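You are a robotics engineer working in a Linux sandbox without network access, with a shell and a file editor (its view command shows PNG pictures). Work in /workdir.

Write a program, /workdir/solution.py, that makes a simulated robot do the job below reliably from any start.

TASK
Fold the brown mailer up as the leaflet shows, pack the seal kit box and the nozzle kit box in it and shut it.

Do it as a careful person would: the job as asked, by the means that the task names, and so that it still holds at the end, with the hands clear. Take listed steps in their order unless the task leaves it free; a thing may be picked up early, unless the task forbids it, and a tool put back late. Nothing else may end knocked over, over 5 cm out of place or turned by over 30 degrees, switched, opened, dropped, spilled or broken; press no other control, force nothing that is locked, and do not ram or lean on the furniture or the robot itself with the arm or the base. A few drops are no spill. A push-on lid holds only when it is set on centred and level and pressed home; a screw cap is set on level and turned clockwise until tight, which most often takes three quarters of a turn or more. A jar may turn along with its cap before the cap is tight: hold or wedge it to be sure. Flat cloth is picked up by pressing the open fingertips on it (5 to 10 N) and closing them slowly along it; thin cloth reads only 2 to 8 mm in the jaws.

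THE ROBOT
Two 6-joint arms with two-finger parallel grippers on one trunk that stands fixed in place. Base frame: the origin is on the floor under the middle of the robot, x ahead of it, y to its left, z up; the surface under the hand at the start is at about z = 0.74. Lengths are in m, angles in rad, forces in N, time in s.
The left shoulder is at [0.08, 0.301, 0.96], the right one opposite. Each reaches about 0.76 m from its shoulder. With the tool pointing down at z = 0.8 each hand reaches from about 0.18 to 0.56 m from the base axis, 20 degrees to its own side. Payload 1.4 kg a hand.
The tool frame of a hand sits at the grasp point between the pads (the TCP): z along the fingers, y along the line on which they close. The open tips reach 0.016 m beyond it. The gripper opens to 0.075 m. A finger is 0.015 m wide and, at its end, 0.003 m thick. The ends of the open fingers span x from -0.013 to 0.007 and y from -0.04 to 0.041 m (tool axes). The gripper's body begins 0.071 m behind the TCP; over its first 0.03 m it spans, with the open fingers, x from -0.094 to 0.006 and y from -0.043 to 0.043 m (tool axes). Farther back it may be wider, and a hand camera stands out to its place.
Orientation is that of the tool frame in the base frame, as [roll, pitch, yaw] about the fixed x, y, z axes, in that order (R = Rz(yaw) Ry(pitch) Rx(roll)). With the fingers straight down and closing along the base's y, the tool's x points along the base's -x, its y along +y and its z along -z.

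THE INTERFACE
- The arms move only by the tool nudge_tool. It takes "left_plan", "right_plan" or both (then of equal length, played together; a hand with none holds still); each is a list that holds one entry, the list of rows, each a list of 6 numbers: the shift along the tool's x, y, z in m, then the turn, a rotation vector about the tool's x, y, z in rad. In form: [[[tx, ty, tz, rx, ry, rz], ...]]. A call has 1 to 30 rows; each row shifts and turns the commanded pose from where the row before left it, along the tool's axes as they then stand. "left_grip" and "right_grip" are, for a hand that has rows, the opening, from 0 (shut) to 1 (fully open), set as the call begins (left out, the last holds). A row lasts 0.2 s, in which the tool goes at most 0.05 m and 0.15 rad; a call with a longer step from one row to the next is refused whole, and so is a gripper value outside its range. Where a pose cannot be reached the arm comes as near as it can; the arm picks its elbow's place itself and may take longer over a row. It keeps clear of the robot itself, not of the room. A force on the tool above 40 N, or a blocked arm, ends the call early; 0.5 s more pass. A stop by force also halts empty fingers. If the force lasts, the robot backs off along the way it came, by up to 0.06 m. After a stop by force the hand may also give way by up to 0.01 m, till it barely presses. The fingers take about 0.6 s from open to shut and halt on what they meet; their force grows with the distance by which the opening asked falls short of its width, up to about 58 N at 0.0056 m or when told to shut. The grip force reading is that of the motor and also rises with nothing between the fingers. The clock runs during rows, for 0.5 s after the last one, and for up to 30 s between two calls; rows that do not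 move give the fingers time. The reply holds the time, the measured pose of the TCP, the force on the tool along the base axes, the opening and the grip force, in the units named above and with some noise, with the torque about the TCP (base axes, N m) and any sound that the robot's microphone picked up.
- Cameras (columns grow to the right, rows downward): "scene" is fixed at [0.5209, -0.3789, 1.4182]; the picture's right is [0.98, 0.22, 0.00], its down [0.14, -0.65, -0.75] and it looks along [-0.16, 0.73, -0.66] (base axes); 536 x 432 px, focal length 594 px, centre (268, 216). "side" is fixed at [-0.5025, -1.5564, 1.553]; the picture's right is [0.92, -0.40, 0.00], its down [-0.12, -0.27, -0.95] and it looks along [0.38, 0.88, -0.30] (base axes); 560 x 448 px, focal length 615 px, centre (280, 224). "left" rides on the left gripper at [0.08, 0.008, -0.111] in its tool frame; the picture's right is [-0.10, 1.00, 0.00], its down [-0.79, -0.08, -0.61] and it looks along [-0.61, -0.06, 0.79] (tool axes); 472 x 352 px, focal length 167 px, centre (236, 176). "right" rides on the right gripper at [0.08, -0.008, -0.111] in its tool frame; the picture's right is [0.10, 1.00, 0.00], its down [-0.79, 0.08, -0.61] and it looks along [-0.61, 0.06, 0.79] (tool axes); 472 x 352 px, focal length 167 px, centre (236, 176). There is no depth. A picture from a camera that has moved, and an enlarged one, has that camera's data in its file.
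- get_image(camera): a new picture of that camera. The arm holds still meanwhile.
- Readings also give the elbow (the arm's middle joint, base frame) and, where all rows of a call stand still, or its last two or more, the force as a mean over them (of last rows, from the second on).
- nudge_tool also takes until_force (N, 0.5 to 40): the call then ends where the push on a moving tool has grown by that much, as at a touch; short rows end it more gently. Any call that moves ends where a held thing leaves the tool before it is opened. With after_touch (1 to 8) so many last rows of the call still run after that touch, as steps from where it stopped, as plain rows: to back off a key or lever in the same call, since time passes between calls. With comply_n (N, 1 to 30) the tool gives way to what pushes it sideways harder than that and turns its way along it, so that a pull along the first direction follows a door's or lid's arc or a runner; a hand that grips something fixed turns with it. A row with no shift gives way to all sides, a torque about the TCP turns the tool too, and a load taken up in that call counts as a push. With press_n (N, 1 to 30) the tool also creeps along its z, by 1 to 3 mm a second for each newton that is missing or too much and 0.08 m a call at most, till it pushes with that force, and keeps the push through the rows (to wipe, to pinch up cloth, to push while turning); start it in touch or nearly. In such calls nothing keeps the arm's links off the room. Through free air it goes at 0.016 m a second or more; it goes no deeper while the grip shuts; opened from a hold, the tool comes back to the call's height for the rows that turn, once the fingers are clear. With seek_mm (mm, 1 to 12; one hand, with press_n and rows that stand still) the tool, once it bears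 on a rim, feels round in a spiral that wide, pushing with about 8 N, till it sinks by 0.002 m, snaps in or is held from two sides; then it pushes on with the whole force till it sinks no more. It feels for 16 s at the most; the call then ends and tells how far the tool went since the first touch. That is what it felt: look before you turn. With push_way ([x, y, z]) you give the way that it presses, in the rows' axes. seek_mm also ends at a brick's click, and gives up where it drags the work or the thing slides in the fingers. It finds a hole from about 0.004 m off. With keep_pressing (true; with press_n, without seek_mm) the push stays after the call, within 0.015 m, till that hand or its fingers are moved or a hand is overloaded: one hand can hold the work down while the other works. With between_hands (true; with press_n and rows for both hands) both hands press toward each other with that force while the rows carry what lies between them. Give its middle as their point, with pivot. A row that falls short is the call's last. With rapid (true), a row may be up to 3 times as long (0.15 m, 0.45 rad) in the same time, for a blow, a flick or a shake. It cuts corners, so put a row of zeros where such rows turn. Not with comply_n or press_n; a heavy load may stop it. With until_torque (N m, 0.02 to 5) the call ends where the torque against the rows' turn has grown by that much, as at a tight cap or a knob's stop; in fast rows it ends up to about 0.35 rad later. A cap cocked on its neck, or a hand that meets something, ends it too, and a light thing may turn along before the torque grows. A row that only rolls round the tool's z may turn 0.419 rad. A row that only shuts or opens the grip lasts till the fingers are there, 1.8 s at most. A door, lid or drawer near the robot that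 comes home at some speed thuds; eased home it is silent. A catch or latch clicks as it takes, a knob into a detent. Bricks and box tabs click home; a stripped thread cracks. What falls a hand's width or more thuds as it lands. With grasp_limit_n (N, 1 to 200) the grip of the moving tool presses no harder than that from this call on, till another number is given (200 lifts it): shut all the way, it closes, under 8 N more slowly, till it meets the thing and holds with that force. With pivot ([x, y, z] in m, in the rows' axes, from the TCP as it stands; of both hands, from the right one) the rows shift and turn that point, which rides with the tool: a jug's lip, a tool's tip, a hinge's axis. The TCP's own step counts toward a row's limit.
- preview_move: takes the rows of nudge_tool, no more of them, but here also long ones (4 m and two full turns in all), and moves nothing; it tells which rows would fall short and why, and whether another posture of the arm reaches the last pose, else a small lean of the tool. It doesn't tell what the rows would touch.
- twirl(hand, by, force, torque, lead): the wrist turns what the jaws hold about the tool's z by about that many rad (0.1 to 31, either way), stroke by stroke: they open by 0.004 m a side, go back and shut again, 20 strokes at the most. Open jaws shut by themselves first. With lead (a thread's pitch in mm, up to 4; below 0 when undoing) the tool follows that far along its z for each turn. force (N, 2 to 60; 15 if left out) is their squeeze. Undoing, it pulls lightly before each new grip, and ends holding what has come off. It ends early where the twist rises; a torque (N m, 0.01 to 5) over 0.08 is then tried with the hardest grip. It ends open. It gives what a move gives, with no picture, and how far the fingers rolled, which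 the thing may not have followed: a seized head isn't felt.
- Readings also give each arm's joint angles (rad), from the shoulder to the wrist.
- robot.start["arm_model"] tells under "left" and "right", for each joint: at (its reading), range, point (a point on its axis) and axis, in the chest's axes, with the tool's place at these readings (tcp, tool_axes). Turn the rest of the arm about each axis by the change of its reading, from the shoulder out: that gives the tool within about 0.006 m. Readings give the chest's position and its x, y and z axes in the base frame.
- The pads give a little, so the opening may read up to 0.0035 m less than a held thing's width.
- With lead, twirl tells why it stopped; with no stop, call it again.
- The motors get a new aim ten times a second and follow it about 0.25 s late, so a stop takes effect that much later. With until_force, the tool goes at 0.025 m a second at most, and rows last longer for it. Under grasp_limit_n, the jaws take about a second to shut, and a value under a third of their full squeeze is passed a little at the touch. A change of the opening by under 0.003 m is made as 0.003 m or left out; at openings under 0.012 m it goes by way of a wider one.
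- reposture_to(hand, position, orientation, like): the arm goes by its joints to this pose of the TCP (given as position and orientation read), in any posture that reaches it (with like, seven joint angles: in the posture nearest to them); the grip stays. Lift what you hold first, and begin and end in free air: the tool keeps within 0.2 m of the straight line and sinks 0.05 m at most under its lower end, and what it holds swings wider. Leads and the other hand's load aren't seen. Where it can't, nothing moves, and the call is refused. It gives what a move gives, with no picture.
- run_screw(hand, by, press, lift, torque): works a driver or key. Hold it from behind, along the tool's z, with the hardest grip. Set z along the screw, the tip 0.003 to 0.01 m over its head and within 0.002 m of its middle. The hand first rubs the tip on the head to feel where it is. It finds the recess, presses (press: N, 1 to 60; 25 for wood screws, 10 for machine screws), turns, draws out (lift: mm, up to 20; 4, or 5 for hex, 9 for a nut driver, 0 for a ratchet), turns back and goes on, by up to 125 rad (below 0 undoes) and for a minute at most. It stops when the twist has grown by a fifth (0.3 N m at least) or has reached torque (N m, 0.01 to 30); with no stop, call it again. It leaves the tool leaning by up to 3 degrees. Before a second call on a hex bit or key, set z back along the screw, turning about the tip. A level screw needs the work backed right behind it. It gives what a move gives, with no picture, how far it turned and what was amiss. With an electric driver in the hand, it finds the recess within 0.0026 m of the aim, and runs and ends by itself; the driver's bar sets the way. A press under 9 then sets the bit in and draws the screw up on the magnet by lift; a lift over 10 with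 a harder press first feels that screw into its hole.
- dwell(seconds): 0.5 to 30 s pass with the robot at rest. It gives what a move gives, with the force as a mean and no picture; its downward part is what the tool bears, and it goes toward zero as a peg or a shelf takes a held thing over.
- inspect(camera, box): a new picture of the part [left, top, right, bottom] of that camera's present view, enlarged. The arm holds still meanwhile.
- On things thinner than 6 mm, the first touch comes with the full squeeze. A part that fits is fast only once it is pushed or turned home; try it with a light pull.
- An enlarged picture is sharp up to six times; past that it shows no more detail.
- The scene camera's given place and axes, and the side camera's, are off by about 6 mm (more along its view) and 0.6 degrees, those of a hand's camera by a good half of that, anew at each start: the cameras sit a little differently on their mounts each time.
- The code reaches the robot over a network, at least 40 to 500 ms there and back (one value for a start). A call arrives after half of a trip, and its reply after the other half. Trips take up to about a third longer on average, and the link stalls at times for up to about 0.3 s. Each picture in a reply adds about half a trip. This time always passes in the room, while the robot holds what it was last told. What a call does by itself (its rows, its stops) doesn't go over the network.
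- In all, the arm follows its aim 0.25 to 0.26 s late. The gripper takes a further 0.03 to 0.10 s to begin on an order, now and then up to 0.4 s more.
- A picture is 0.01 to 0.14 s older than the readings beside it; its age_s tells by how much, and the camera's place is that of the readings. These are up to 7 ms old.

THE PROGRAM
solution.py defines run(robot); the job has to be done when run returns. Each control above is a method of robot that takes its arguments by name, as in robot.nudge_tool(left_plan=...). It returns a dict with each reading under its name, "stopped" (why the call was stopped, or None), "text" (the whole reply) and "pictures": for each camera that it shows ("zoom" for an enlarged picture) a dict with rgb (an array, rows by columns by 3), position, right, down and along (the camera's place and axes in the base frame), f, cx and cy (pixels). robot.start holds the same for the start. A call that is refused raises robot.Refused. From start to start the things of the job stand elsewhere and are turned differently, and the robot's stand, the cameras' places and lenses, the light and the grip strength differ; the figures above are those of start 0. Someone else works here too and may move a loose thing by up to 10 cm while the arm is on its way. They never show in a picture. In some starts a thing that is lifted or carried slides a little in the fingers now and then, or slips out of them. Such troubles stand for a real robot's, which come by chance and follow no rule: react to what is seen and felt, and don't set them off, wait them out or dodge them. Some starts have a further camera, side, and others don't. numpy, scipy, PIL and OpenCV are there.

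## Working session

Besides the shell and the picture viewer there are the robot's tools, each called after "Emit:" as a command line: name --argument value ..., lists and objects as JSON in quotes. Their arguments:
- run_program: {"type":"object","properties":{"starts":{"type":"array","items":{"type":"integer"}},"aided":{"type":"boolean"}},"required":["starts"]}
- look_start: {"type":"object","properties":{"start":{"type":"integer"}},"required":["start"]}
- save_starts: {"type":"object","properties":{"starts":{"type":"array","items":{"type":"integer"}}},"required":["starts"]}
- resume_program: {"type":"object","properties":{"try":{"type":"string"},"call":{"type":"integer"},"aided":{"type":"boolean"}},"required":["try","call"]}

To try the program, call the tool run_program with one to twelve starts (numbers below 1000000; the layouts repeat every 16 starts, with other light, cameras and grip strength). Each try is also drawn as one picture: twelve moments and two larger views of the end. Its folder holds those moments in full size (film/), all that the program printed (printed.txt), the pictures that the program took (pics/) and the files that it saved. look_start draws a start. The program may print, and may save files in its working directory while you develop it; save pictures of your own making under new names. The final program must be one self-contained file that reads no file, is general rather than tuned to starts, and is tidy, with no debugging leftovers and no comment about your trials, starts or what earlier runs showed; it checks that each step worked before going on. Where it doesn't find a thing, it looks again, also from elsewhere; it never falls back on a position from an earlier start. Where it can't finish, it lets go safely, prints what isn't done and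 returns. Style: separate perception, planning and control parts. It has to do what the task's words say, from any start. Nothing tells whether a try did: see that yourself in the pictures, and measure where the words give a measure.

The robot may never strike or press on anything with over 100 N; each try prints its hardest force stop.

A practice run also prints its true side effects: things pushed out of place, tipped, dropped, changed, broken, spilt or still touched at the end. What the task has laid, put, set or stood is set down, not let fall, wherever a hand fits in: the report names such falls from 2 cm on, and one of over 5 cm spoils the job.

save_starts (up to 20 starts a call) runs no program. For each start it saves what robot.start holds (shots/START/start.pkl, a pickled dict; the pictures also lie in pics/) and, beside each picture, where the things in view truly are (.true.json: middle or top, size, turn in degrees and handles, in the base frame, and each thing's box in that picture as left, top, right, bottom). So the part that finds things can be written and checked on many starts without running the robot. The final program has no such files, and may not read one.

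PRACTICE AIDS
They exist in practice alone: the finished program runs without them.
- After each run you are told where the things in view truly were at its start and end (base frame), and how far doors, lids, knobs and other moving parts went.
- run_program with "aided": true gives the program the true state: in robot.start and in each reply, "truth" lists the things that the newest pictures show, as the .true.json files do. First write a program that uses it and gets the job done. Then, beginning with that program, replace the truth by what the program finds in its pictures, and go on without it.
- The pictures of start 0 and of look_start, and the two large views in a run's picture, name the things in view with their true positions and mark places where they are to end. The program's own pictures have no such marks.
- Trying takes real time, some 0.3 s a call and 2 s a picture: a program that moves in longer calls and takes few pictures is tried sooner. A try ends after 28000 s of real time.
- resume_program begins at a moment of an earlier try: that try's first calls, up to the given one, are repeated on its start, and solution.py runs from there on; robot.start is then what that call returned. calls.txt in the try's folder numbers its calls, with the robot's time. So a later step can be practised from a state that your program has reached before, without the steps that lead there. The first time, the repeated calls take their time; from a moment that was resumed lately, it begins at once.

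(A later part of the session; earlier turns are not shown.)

```bash
cd /workdir && wc -l p/*.py dev/*.py && cat p/g_strokes.py
```

```text
  175 p/a_base.py
  123 p/b_arm.py
   89 p/c_mailer.py
   39 p/d_calib.py
  246 p/f_plan.py
  315 p/g_strokes.py
  133 p/h_control.py
  189 p/j_job.py
    6 dev/dbg.py
    7 dev/e1.py
    3 dev/e2.py
    8 dev/e3.py
    9 dev/e4.py
    4 dev/e5.py
  102 dev/harness.py
 1448 total
# ======================================================================================
# Planning: the strokes that fold the card
# ======================================================================================

def sprung_back(bend):
    """The angle at which a crease comes to rest after being held at this one."""
    return .65 * max(min(bend, 140) - 12, 0)


@dataclass
class Roll:
    """One hand raises a flap: a finger pins the card behind the crease while the other carries the edge round.

    The hand leans over and back several times, and takes the edge higher up on its finger each time.
    """
    flap: str
    length: float           # from the crease to the edge that is pushed
    spots: tuple            # places along the crease
    lean: float
    end: float
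    held: tuple
    rest: float = 0.0       # the flap's angle before the lean

    @property
    def behind(self):
        """How far behind the crease the card is pinned."""
        return min(FULL_OPENING - 4.5 - self.length * cos(max(self.rest - 12, 0)), 20)

    def carried(self, lean):
        """The angle to which the flap is carried if its edge does not slide on the finger."""
        return min(self.end, lean + np.degrees(np.arcsin(min(1, sin(self.rest) + self.behind / self.length * sin(lean)))))

    def opening(self, lean, angle):
        return max(self.behind * cos(lean) + self.length * cos(angle - lean), BOARD)

    def tool(self, notes, lean, opening, height=0.0):
        """The hand's pose, and the point of it that pins the card."""
        panel = PANELS[self.flap]
        spot, flip, pitch = (np.asarray(notes[name]) for name in ("spot", "flip", "pitch"))
        across = np.multiply.outer(flip, panel.axis)
        upright = pose(axes=np.stack([across, np.cross(-Z, across), np.broadcast_to(-Z, across.shape)], -1))
        pin = np.stack([TIP_HALF_WIDTH * np.sign(pitch), -np.sign(upright[..., :3, 1] @ panel.out) * opening / 2, 0 * flip], -1)
        on_card = panel.pivot - self.behind * panel.out + np.multiply.outer(spot, np.abs(panel.axis)) + (BOARD / 2 + height) * Z
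        return pose(on_card) @ turn(panel.axis, lean) @ upright @ turn(Y, -pitch) @ pose(-pin), pin

    def strokes(self, angles):
        notes = dict(zip(("spot", "flip", "pitch"), grid(self.spots, (1, -1), np.arange(-40, 46, 5))))
        first, last = replace(self, rest=angles[self.flap]), replace(self, rest=sprung_back(self.end) / 2)
        lean, rest = self.lean, sprung_back(self.end)
        stations = [(first, 0, FULL_OPENING, 30, first.rest), (first, -3, FULL_OPENING, 0, first.rest),
                    (first, lean, self.opening(lean, lean), 0, lean), (last, 0, FULL_OPENING, 0, last.rest),
                    (last, lean, last.opening(lean, self.end), 0, self.end), (last, lean / 2, FULL_OPENING, 5, rest)]
        return Strokes(np.stack([station[0].tool(notes, *station[1:4])[0] for station in stations], 1),
                       [station[2] for station in stations], [{**angles, self.flap: station[4]} for station in stations],
                       (notes["pitch"] / 35) ** 2, held=self.held, notes=notes)


def edge_grasps(notes, y, outward):
    """Hand poses that take a panel of the flat blank by its faces, over an edge that runs along x."""
    across = np.multiply.outer(notes["flip"], X)
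    inward = np.broadcast_to(-outward * Y, across.shape)
    axes = np.stack([across, np.cross(inward, across), inward], -1)
    return pose(np.multiply.outer(notes["x"], X) + (0, y, BOARD / 2), axes) @ turn(Y, notes["pitch"])


def wall_holds(angles):
    """Ways to take the raised front wall by its faces."""
    notes = dict(zip(("x", "flip", "pitch"), grid((-50, -28, 28, 50), (1, -1), (-30, -15, 0, 15, 30))))
    tools = panel_poses({"front": np.clip(angles["front"], 80, 90)})["front"] @ edge_grasps(notes, 24 - LID_Y, -1)
    return Strokes(np.stack([tools @ pose(-40 * Z), tools], 1), 26, [angles] * 2, (notes["pitch"] / 35) ** 2 + (notes["x"] / 100) ** 2,
                   held=("front",), notes=notes)


@lru_cache
def attitudes(most_lean=60):
    """Hand orientations all round, leaning up to so far from straight down, with their leans."""
    rows = [(lean, toward, roll) for lean in np.arange(0, most_lean + 1, 10.0)
            for toward in np.linspace(0, 360, max(1, round(28 * sin(lean))), endpoint=False) for roll in range(0, 360, 15)]
    lean, toward, roll = np.array(rows).T
    return turn(heading(toward + 90), lean) @ turn(Z, roll) @ TOOL_DOWN, lean


def crease_moment(flap, angle, rest):
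    """What it takes to hold a crease at this angle, in N mm."""
    panel = PANELS[flap]
    length = np.ptp(panel.outline[np.abs((panel.outline - panel.hinge) @ panel.outward) < 2] @ panel.axis[:2])
    return .022 * length * max(0, min(angle, 140) - max(rest, sprung_back(angle)))


def shank(pad, back):
    """Points along the edges of the lower part of the fingers; pad and back scale a finger's thickness along y."""
    return np.vstack([along_edges([(x0, y * TIP_THICKNESS, 0), (x1, y * 7.5, -31), (x2, y * 16, -63)], 3.5, False)
                      for x0, x1, x2 in ((6.3, 6.3, 6.3), (-6, -31, -63)) for y in (pad, back)])


def from_behind(flap, place, axes, spot, points, gap=0.0):
    """Poses with these axes at which the points just touch the outer face of a panel, their origin behind `spot`."""
    axes = pose(axes=inverse(place) @ axes)
    points = points @ axes[..., :3, :3].swapaxes(-1, -2)
    depth = np.where(PANELS[flap].covers(points[..., :2] + spot[..., None, :]), points[..., 2], 0).max(-1)
    return place @ pose(np.concatenate([spot, -(depth + gap)[..., None]], -1), axes)


@dataclass
class Sweep:
    """The shut fingers push a flap round its crease from behind while the other hand holds the card down."""
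    flap: str
    spots: tuple            # where the fingertips push, as points of the flat blank
    end: float
    angles: dict

    def state(self, angle):
        return {**self.angles, self.flap: angle}

    def axes(self, notes, angle):
        crease = panel_poses(self.angles)[self.flap][:3, :3] @ PANELS[self.flap].axis
        return turn(crease, notes["follow"] * (angle - self.angles[self.flap])) @ notes["axes"]

    def tool(self, notes, angle, gap=0.0):
        return from_behind(self.flap, panel_poses(self.state(angle))[self.flap], self.axes(notes, angle), notes["spot"], shank(1, -1), gap)

    def normal(self, angle):
        return panel_poses(self.state(angle))[self.flap][:3, 2]

    def force(self, notes, angle):
        panel = PANELS[self.flap]
        lever = (notes["spot"] - panel.hinge) @ panel.outward
        return crease_moment(self.flap, angle, self.angles[self.flap]) / lever * self.normal(angle)

    def strokes(self):
        axes, _ = attitudes()
        which, spot, follow = grid(range(len(axes)), range(len(self.spots)), (0, .2, .4, .6))
        notes = {"axes": axes[which.astype(int)], "spot": vec(*self.spots)[spot.astype(int)], "follow": follow}
        stations = [(self.angles[self.flap], 8)] + [(angle, 0) for angle in np.linspace(self.angles[self.flap], self.end, 5)]
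        tips_lead = np.all([self.axes(notes, angle)[:, :3, 2] @ self.normal(angle) > sin(np.interp(angle, (0, 110), (-25, 12)))
                            for angle, _ in stations], 0)
        notes = {name: values[tips_lead] for name, values in notes.items()}
        tools = np.stack([self.tool(notes, *station) for station in stations], 1)
        return Strokes(tools, 0, [self.state(angle) for angle, _ in stations],
                       (1 + tools[:, :, 2, 2]).mean(1) + .2 * spot[tips_lead] + .5 * notes["follow"], held=(self.flap,), notes=notes)


@dataclass
class Hoist:
    """One hand takes the raised tuck flap, draws the lid and the back wall up by it and bows the wall over."""
    angles: dict
    DEPTH = 30
    FARTHEST = 8            # the station at which the crease is left to set

    def stations(self, lean):
        """Angles of back wall, lid and tuck flap, and the force across the lid."""
        way = [(self.angles["back"], 0, lean, 0), (15, 6, lean, 1), (35, 7, lean, 1.2), (55, 7, lean, 1.3), (75, 7, lean / 2, 1.4),
               (95, 6, 0, 1.6), (114, 5, 5, 1.8), (130, 5, 15, 1.9), (146, 5, 28, 2), (115, 2, 12, .8), (88, 0, 0, 0)]
        return [(back, lid, 90 + lean - back - lid, force) for back, lid, lean, force in way]

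    def state(self, station):
        return {**self.angles, **dict(zip(("back", "lid", "tuck"), station))}

    def tool(self, notes, station):
        return panel_poses(self.state(station))["tuck"] @ edge_grasps(notes, TUCK_END - self.DEPTH, 1)

    @staticmethod
    def force(station):
        return apply(turn(X, station[0] + station[1]), (0, .5, station[3]))

    def strokes(self, lean):
        notes = dict(zip(("x", "flip", "pitch"), grid((-30, 0, 30), (1, -1), (-30, -15, 0, 15, 30))))
        notes["lean"] = np.full(len(notes["x"]), float(lean))
        stations = self.stations(lean)
        stations = stations[:1] + stations + stations[-1:]
        tools = np.stack([self.tool(notes, station) for station in stations], 1)
        tools[:, [0, -1]] = tools[:, [0, -1]] @ pose(-(self.DEPTH + 10) * Z)
        return Strokes(tools, [56, 56] + [BOARD] * (len(stations) - 3) + [30], [self.state(station) for station in stations],
                       (notes["pitch"] / 30) ** 2 + (notes["x"] / 40) ** 2 + (lean / 30) ** 2, held=("tuck",), notes=notes)


@dataclass
class Wrap:
    """One finger scoops a side up and folds its inner wall over; the other backs the outer wall for the pinch."""
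    side: str
    angles: dict

    def stations(self):
        """Angle of the outer wall, fold of the inner wall against it, the hand's lean, its opening unless that
        follows, and where on the blank the fingertip pushes."""
        rest = self.angles[self.side + " top"] + self.angles[self.side + " inner"]
        return [(0, 48, 52, 0, 162), (10, 42, 52, 0, 159), (25, rest, 50, 0, 150), (45, rest, 48, 0, 145), (70, rest, 46, 0, 145),
                (95, rest, 45, 25, 150), (92, rest + 10, 45, 55, 172), (90, 58, 45, 75, 190), (90, 74, 45, None, 198),
                (90, 90, 40, None, 198), (90, 105, 34, None, 198), (90, 120, 27, None, 198), (90, 135, 20, None, 198),
                (90, 150, 12, None, 198), (90, 165, 6, None, 198), (90, 180, 0, None, 198)]

    def state(self, station):
        top = np.interp(station[1], (0, 120, 150, 180), (0, 8, 45, 90))
        return {**self.angles, self.side + " outer": station[0], self.side + " top": top, self.side + " inner": station[1] - top}

    def tool(self, notes, station):
        """The hand's pose and opening."""
        s, (_, _, lean, opening, reach), flip = SIDES[self.side], station, np.asarray(notes["flip"])
        flap = self.side + (" inner" if reach > INNER_X else " outer")
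        axes = turn(Y, s * lean) @ turn(Z, 90 * s * flip) @ TOOL_DOWN @ turn(Y, notes["pitch"])
        spot = np.stack([np.full(flip.shape, s * reach), notes["y"]], -1)
        finger = shank(0, 1) * np.stack([flip ** 0, flip, flip ** 0], -1)[..., None, :]
        tool = from_behind(flap, panel_poses(self.state(station))[flap], axes, spot, finger)
        if opening is None:
            opening = np.minimum((OUTER_X + BOARD / 2 - s * tool[..., 0, 3]) / cos(lean), FULL_OPENING)
        lowest = apply(tool, block((-TIP_HALF_WIDTH, -TIP_THICKNESS, 0), (TIP_HALF_WIDTH, TIP_THICKNESS, 0)))[..., 2].min(-1)
        return pose(np.multiply.outer(np.maximum(.5 - lowest, 0), Z)) @ tool @ pose(np.multiply.outer(-flip * opening / 2, Y)), opening + 0 * flip

    def force(self, station):
        outer, fold = station[:2]
        return turn(PANELS[self.side + " outer"].axis, min(outer + fold / 2, 120) if outer else 90)[:3, 2] * 1.3

    def strokes(self):
        notes = dict(zip(("y", "flip", "pitch"), grid((-24, -12, 0, 12), (1, -1), range(-40, 41, 10))))
        stations = self.stations()
        stations = stations[:1] + stations[1::2]
        tools, openings = (np.stack(part, 1) for part in zip(*(self.tool(notes, station) for station in stations)))
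        tools = np.concatenate([pose(45 * SIDES[self.side] * X + 8 * Z) @ tools[:, :1], tools], 1)
        return Strokes(tools, np.c_[openings[:, 0], openings], [self.angles] + [self.state(station) for station in stations],
                       (notes["pitch"] / 35) ** 2 + (notes["y"] / 30) ** 2,
                       held=tuple(f"{self.side} {name}" for name in ("outer", "top", "inner", "front ear", "back ear")), notes=notes)


@dataclass
class Seat:
    """With a side folded shut, the far hand keeps its inner wall in while a finger pad presses the wall's top down."""
    side: str
    angles: dict
    LEAN, OPENING = 58, 32

    @property
    def state(self):
        return {**self.angles, self.side + " outer": 90, self.side + " top": 60, self.side + " inner": 120}

    def tool(self, notes, lean, opening, height):
        """The pose at which the outer fingertip touches the outer wall at this height."""
        s, flip = SIDES[self.side], notes["flip"]
        axes = turn(Y, s * lean) @ turn(Z, 90 * s * flip) @ TOOL_DOWN @ turn(Y, notes["pitch"])
        return pose((s * (OUTER_X + BOARD / 2), notes["y"], height), axes) @ pose(flip * opening / 2 * Y)

    def props(self):
        """Ways for the shut fingers to bear against the foot of the inner wall."""
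        axes, lean = attitudes()
        which, y = grid(range(len(axes)), (-25, -10, 5, 20))
        flap, spot = self.side + " inner", np.stack([np.full(len(y), SIDES[self.side] * (INNER_END - 12)), y], 1)
        tools = np.stack([from_behind(flap, panel_poses(self.state)[flap], axes[which.astype(int)], spot, shank(1, -1), gap) for gap in (12, 0)], 1)
        strokes = Strokes(tools, 0, [self.state] * 2, (lean[which.astype(int)] / 60) ** 2, held=(flap,))
        return strokes[SIDES[self.side] * tools[:, 0, 0, 2] > sin(25)]


def ear_presses(side, angles):
    """Ways to stand the front and back walls upright: a fingertip comes down on each ear and draws it inward."""
    notes = dict(zip(("flip", "pitch"), grid((0, 180), range(-25, 26, 5))))
    axes = turn(Z, notes["flip"]) @ TOOL_DOWN @ turn(Y, notes["pitch"])
    upright = {**angles, "front": 90, "back": 90}
    tools = [pose((SIDES[side] * EAR_X, 0, height), axes) for height in (76, 61, 52)]
    return Strokes(np.stack(tools, 1), (58, 58, 28), [angles, angles, upright], (notes["pitch"] / 15) ** 2,
                   held=(f"{side} front ear", f"{side} back ear"), notes=notes)


def pins(spots, states):
    """Ways to hold the card down with the shut fingertips. Each spot is a point, with a cost for holding there."""
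    axes, lean = (values[::2] for values in attitudes(40))
    spot, which = (values.astype(int) for values in grid(range(len(spots)), range(len(axes))))
    spots, axes = vec(*spots)[spot], axes[which]
    corner = -np.clip(axes[:, 2, :3] * 8, -1, 1) * (TIP_HALF_WIDTH, TIP_THICKNESS, 0)
    tools = pose(spots[:, :3], axes) @ pose(-corner)
    return Strokes(np.repeat(tools[:, None], len(states), 1), 0, states, spots[:, 3] + (lean[which] / 45) ** 2,
                   touched=("floor",) + tuple(f"{side} {name}" for side in SIDES for name in ("outer", "top", "inner")), notes={"at": corner})


def choose_carry(goal, scene):
    """The hand and the hold with which the mailer is drawn toward `goal`, and how far that gets."""
    holds = wall_holds(scene.angles)
    clear = {hand: clear_of_card(holds, hand, scene.contents) for hand in HANDS}
    for part in (1, .7, .5, .3):
        places = np.array([inverse(scene.mailer) @ blend(scene.mailer, goal, t) for t in np.linspace(0, part, 6)])
        options = []
        for hand, hold in clear.items():
            tools = np.concatenate([hold.tools[:, :1], places @ hold.tools[:, 1:], places[-1] @ hold.tools[:, :1]], 1)
            moved = replace(hold, tools=tools, openings=hold.openings[0, 0])
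            options.append((hand, clear_of_room(within_reach(moved, hand, scene.mailer), hand, scene).best(1)))
        options = [option for option in options if len(option[1])]
        if options:
            return *min(options, key=lambda option: option[1].cost[0]), blend(scene.mailer, goal, part)
    raise Trouble("no arm can draw the mailer there")


def choose_pair(strokes, holds, scene, until=None):
    """The hand and candidate for a stroke, and the candidate for the other hand to hold the card meanwhile."""
    best, least = None, np.inf
    for hand in HANDS:
        options = feasible(strokes, hand, scene)
        holders = feasible(holds, OTHER[hand], scene) if len(options) else []
        log('   options', hand, len(options), options.cost[:1], len(holders))
        for number in np.unique(np.geomspace(1, len(options), 14).astype(int) - 1) if len(holders) else ():
            option = options[number:number + 1]
            if option.cost[0] + holders.cost[0] < least:
                hold = clear_of_arm(holders, OTHER[hand], scene.mailer, swept_points(option, hand, scene.mailer, until)).best(1)
                if len(hold) and option.cost[0] + hold.cost[0] < least:
                    best, least = (hand, option, hold), option.cost[0] + hold.cost[0]
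    if best is None:
        raise Trouble("the arms cannot make the stroke together")
    return best


def choose(kinds, scene):
    """Of several kinds of stroke, each with its candidates: the kind, the hand and the candidate that do best."""
    options = [(kind, hand, feasible(strokes, hand, scene)[:1]) for kind, strokes in kinds for hand in HANDS]
    options = [option for option in options if len(option[2])]
    if not options:
        raise Trouble("no arm can make the stroke")
    return min(options, key=lambda option: option[2].cost[0])
```

```bash
cd /workdir && cat p/j_job.py && cat dev/e5.py
```

```text
# ======================================================================================
# The job
# ======================================================================================

PARKED = {hand: pose((270, -MIRROR[hand] * 360, 1000), TOOL_DOWN) for hand in HANDS}


class Job:
    def __init__(self, arms, scene):
        self.arms, self.scene = arms, scene

    def park(self, *hands):
        for hand in hands:
            if apart(self.arms.last[hand].tool, PARKED[hand])[0] > 5:
                self.arms.travel(hand, PARKED[hand], self.arms.opening(hand), self.scene)

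    def roll_up(self, roll, wait=10, squeeze=9, press=22):
        arms, mailer = self.arms, self.scene.mailer
        _, hand, stroke = choose([(roll, roll.strokes(self.scene.angles))], self.scene)
        notes = stroke.first_notes()
        log('roll', roll.flap, hand, notes, stroke.cost)

        def way(lean, opening, height=0.0, force=press, pull=0.0):
            tool, pin = roll.tool(notes, lean, opening, height)
            return Way(mailer @ tool, -force * Z - pull * mailer[:3, :3] @ PANELS[roll.flap].out, pin)

        roll = replace(roll, rest=self.scene.angles[roll.flap])
        self.park(OTHER[hand])
        arms.travel(hand, way(-3.5, FULL_OPENING, 12).tool, FULL_OPENING, self.scene)
        for _ in range(7):
            flat = roll.rest < 8
            leans = (-3.5, 0, 3, 6, 10, 18, 26, min(34, roll.lean)) if flat else np.linspace(0, roll.lean, 7)
            arms.move({hand: [way(leans[0], FULL_OPENING, force=0), way(leans[0], FULL_OPENING)]}, step=5)
            ways = [way(lean, roll.opening(lean, roll.carried(lean)) - 3, pull=3) for lean in leans]
            arms.move({hand: ways[:1]}, rest=5, openings={hand: 48 if flat else 0}, grasp_limit_n=squeeze)
            w0 = arms.opening(hand)
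            arms.move({hand: ways[1:]}, swing=2.5 if flat else 4.5, rest=1)
            self.tips(hand, f'rest {roll.rest:.0f} w0 {w0:.1f}')
            bend = roll.carried(leans[-1]) if arms.opening(hand) > 50 or not flat else 0
            if bend - leans[-1] > 40 and roll.end > 120:
                arms.move({hand: [way(roll.lean, BOARD)]}, step=10, rest=2, grasp_limit_n=2 * squeeze)
                if arms.opening(hand) < 20:
                    bend = roll.end
            if bend >= roll.end:
                arms.wait(wait)
                self.snap('held')
            arms.move({hand: [way(leans[-1] * .9, FULL_OPENING, 0, press / 2)]}, step=15, rest=1, openings={hand: FULL_OPENING},
                      grasp_limit_n=200)
            arms.move({hand: [way(leans[-1] * .6, FULL_OPENING, 0, 4), way(leans[-1] * .3, FULL_OPENING, 6, 0)]})
            roll = replace(roll, rest=max(roll.rest, sprung_back(bend) * (1 if bend >= roll.end else .85)))
            if bend >= roll.end:
                break
        self.scene.angles[roll.flap] = roll.rest
        self.look()
        self.snap('released')

    def hold_down(self, hand, hold, press=14):
        tool, at = self.scene.mailer @ hold.tools[0, 0], hold.notes["at"][0]
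        self.arms.travel(hand, pose(10 * Z) @ tool, hold.openings[0, 0], self.scene)
        self.arms.move({hand: [Way(tool, at=at), Way(tool, -press * Z, at)]}, step=5)

    def let_go(self, hand):
        tool = self.arms.last[hand].tool
        self.arms.move({hand: [Way(tool), Way(pose(10 * Z) @ tool)]})

    def sweep(self, sweep, spots, wait=10, beyond=10, watch=0):
        arms, mailer, start = self.arms, self.scene.mailer, sweep.angles[sweep.flap]
        strokes = sweep.strokes()
        hand, stroke, hold = choose_pair(strokes, pins(spots, strokes.states[1::2]), self.scene)
        notes = {name: values[0] for name, values in stroke.notes.items()}
        log('sweep', sweep.flap, hand, notes['spot'], notes['follow'], 'z', notes['axes'][:3, 2], 'x', notes['axes'][:3, 0], stroke.cost, 'hold', place_of(hold.tools[0, 0]), hold.tools[0, 0, :3, 0], hold.cost)

        def way(angle, gap=0.0):
            return Way(mailer @ sweep.tool(notes, angle, gap), mailer[:3, :3] @ sweep.force(notes, angle))

        self.park(*HANDS)
        self.hold_down(OTHER[hand], hold)
        arms.travel(hand, way(start, 8).tool, 0, self.scene)
        self.info('ready')
        path = np.linspace(start, sweep.end + beyond, 13)
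        for part in np.array_split(path, watch or 1):
            arms.move({hand: [way(angle) for angle in part]}, step=5)
            if watch: self.snap(f'{part[-1]:.0f}')
        arms.wait(wait)
        self.snap('held')
        back = [Way(way(angle).tool) for angle in np.linspace(sweep.end, sprung_back(sweep.end), 4)]
        arms.move({hand: back + [Way(way(sprung_back(sweep.end), 8).tool)]}, step=5)
        self.scene.angles[sweep.flap] = sprung_back(sweep.end)
        self.look()
        self.snap('released')
        self.let_go(OTHER[hand])

    def hoist(self, watch=0):
        arms, mailer, hoist = self.arms, self.scene.mailer, Hoist(dict(self.scene.angles))
        strokes = hoist.strokes(0) + hoist.strokes(12) + hoist.strokes(-10)
        spots = [(s * x, y, BOARD, (x - 130) / 20 - y / 100) for s in (1, -1) for x in (130, 138) for y in (-32, -18)]
        hand, stroke, hold = choose_pair(strokes, pins(spots, strokes.states[6:10]), self.scene)
        notes = stroke.first_notes()
        log('hoist', hand, notes, stroke.cost, 'hold', place_of(hold.tools[0, 0]), hold.tools[0, 0, :3, 0], hold.tools[0, 0, :3, 2], hold.cost)
        stations = hoist.stations(notes["lean"])
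        ways = [Way(mailer @ hoist.tool(notes, station), mailer[:3, :3] @ hoist.force(station), (TUCK_END - TUCK_Y - hoist.DEPTH) * Z) for station in stations]
        self.park(*HANDS)
        self.hold_down(OTHER[hand], hold, 18)
        arms.travel(hand, mailer @ stroke.tools[0, 0], stroke.openings[0, 0], self.scene)
        arms.move({hand: ways[:1]})
        arms.grip(hand, 0, rest=4)
        if arms.opening(hand) < .8 and 'DRY' not in globals():
            raise Trouble("the tuck flap is not in the hand")
        for k in range(1, len(ways)):
            arms.move({hand: ways[k:k + 1]}, step=10, swing=5)
            if watch and k in (1, 3, 5, 7, 8): self.snap(str(stations[k][:3]))
            if k == hoist.FARTHEST:
                arms.wait(10)
        arms.grip(hand, stroke.openings[0, -1])
        arms.move({hand: [Way(mailer @ stroke.tools[0, -1])]})
        self.scene.angles.update(back=82, lid=0, tuck=0)
        self.let_go(OTHER[hand])
        self.look()
        self.snap('released')

    def stand_walls(self, side):
        arms, mailer = self.arms, self.scene.mailer
        _, hand, stroke = choose([(None, ear_presses(side, self.scene.angles))], self.scene)
        above, on, down = mailer @ stroke.tools[0]
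        log('stand', hand, stroke.first_notes(), stroke.cost)
        self.park(OTHER[hand])
        arms.travel(hand, above, stroke.openings[0, 0], self.scene)
        arms.move({hand: [Way(on), Way(on, -10 * Z)]}, step=5)
        self.snap('on')
        arms.move({hand: [Way(down, -14 * Z)]}, step=5, rest=5, openings={hand: stroke.openings[0, -1]}, grasp_limit_n=200)
        self.snap('down')
        arms.move({hand: [Way(down), Way(above)]}, step=10, openings={hand: 40})
        self.scene.angles.update(front=82, back=80)
        self.snap('up')

    def wrap_side(self, side, spots, watch=0):
        arms, mailer, wrap = self.arms, self.scene.mailer, Wrap(side, dict(self.scene.angles))
        strokes = wrap.strokes()
        hand, stroke, hold = choose_pair(strokes, pins(spots, strokes.states[1::3]), self.scene)
        notes = stroke.first_notes()
        log('wrap', side, hand, notes, stroke.cost, 'hold', place_of(hold.tools[0, 0]), hold.tools[0, 0, :3, 0], hold.tools[0, 0, :3, 2], hold.cost)
        self.park(*HANDS)
        self.hold_down(OTHER[hand], hold)
        arms.travel(hand, mailer @ stroke.tools[0, 0], 0, self.scene)
        for k, station in enumerate(wrap.stations()[:-1]):
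            tool, opening = wrap.tool(notes, station)
            arms.move({hand: [Way(mailer @ tool, mailer[:3, :3] @ wrap.force(station))]}, step=9, openings={hand: opening}, grasp_limit_n=200)
        s, seat, far = SIDES[side], Seat(side, self.scene.angles), OTHER[hand]
        out = mailer[:3, :3] @ (s * X)
        arms.move({hand: [Way(mailer @ seat.tool(notes, 0, 12, 42), -3 * Z)]}, openings={hand: 12}, rest=2)
        self.snap('pinched', watch)
        tools = np.array([[seat.tool(notes, lean, seat.OPENING, 48) for lean in (0, 30, seat.LEAN)]])
        busy = swept_points(Strokes(tools, seat.OPENING, [], 0), hand, mailer)
        props = feasible(seat.props(), far, self.scene)
        prop = clear_of_arm(replace(props, tools=props.tools[:, ::-1]), far, mailer, busy).best(1)
        log('prop', len(props), prop.cost, prop.tools[0, 0])
        self.scene.angles.update(seat.state)
        self.let_go(far)
        arms.travel(far, mailer @ prop.tools[0, 1], 0, self.scene)
        arms.move({far: [Way(mailer @ prop.tools[0, 0], 4 * out - 2 * Z)], hand: [replace(arms.last[hand], force=-4 * out - 2 * Z)]}, step=4)
        self.snap('propped', ('scene', 'side'))
        at = -notes["flip"] * seat.OPENING / 2 * Y
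        arms.move({hand: [Way(mailer @ tool, -4 * out - 1 * Z, at) for tool in tools[0]]}, openings={hand: seat.OPENING}, step=5)
        self.snap('leant', watch)
        for f in (8, 14, 20):
            arms.move({hand: [Way(mailer @ seat.tool(notes, seat.LEAN, seat.OPENING, 36), -4 * out - f * Z, -at)]}, step=3, rest=3)
            self.snap(f'down {f}', watch)
        arms.move({hand: [Way(mailer @ tools[0, -1]), Way(pose(20 * Z + 10 * out) @ mailer @ tools[0, -1])], far: [Way(mailer @ prop.tools[0, 1])]})
        self.look()
        self.snap('released', watch)

    def carry(self, goal):
        arms, start = self.arms, self.scene.mailer
        hand, hold, goal = choose_carry(goal, self.scene)
        above, grip = hold.tools[0, :2]
        log('carry', hand, {k: v[0] for k, v in hold.notes.items()}, hold.cost)
        self.park(OTHER[hand])
        arms.travel(hand, start @ above, hold.openings[0, 0], self.scene)
        arms.move({hand: [Way(start @ grip)]})
        arms.grip(hand, 0, 20, rest=5)
        self.info('gripped')
        arms.move({hand: [Way(blend(start, goal, t) @ grip) for t in np.linspace(0, 1, 7)[1:]]}, step=10, swing=3, rest=1)
        self.scene.mailer = goal
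        arms.grip(hand, hold.openings[0, 0])
        arms.move({hand: [Way(goal @ above)]})
        self.snap('carried')
        self.look()


def main(j):
    Dev.c,Dev.half=(-90,0,50),130
    j.look()
    j.wrap_side('left',[(x,y,3,(x+20)/150) for x in(30,50) for y in(-38,-20,0,20)],('scene',)); j.park(*HANDS); j.snap('side',('side','scene')); j.save('left')
```

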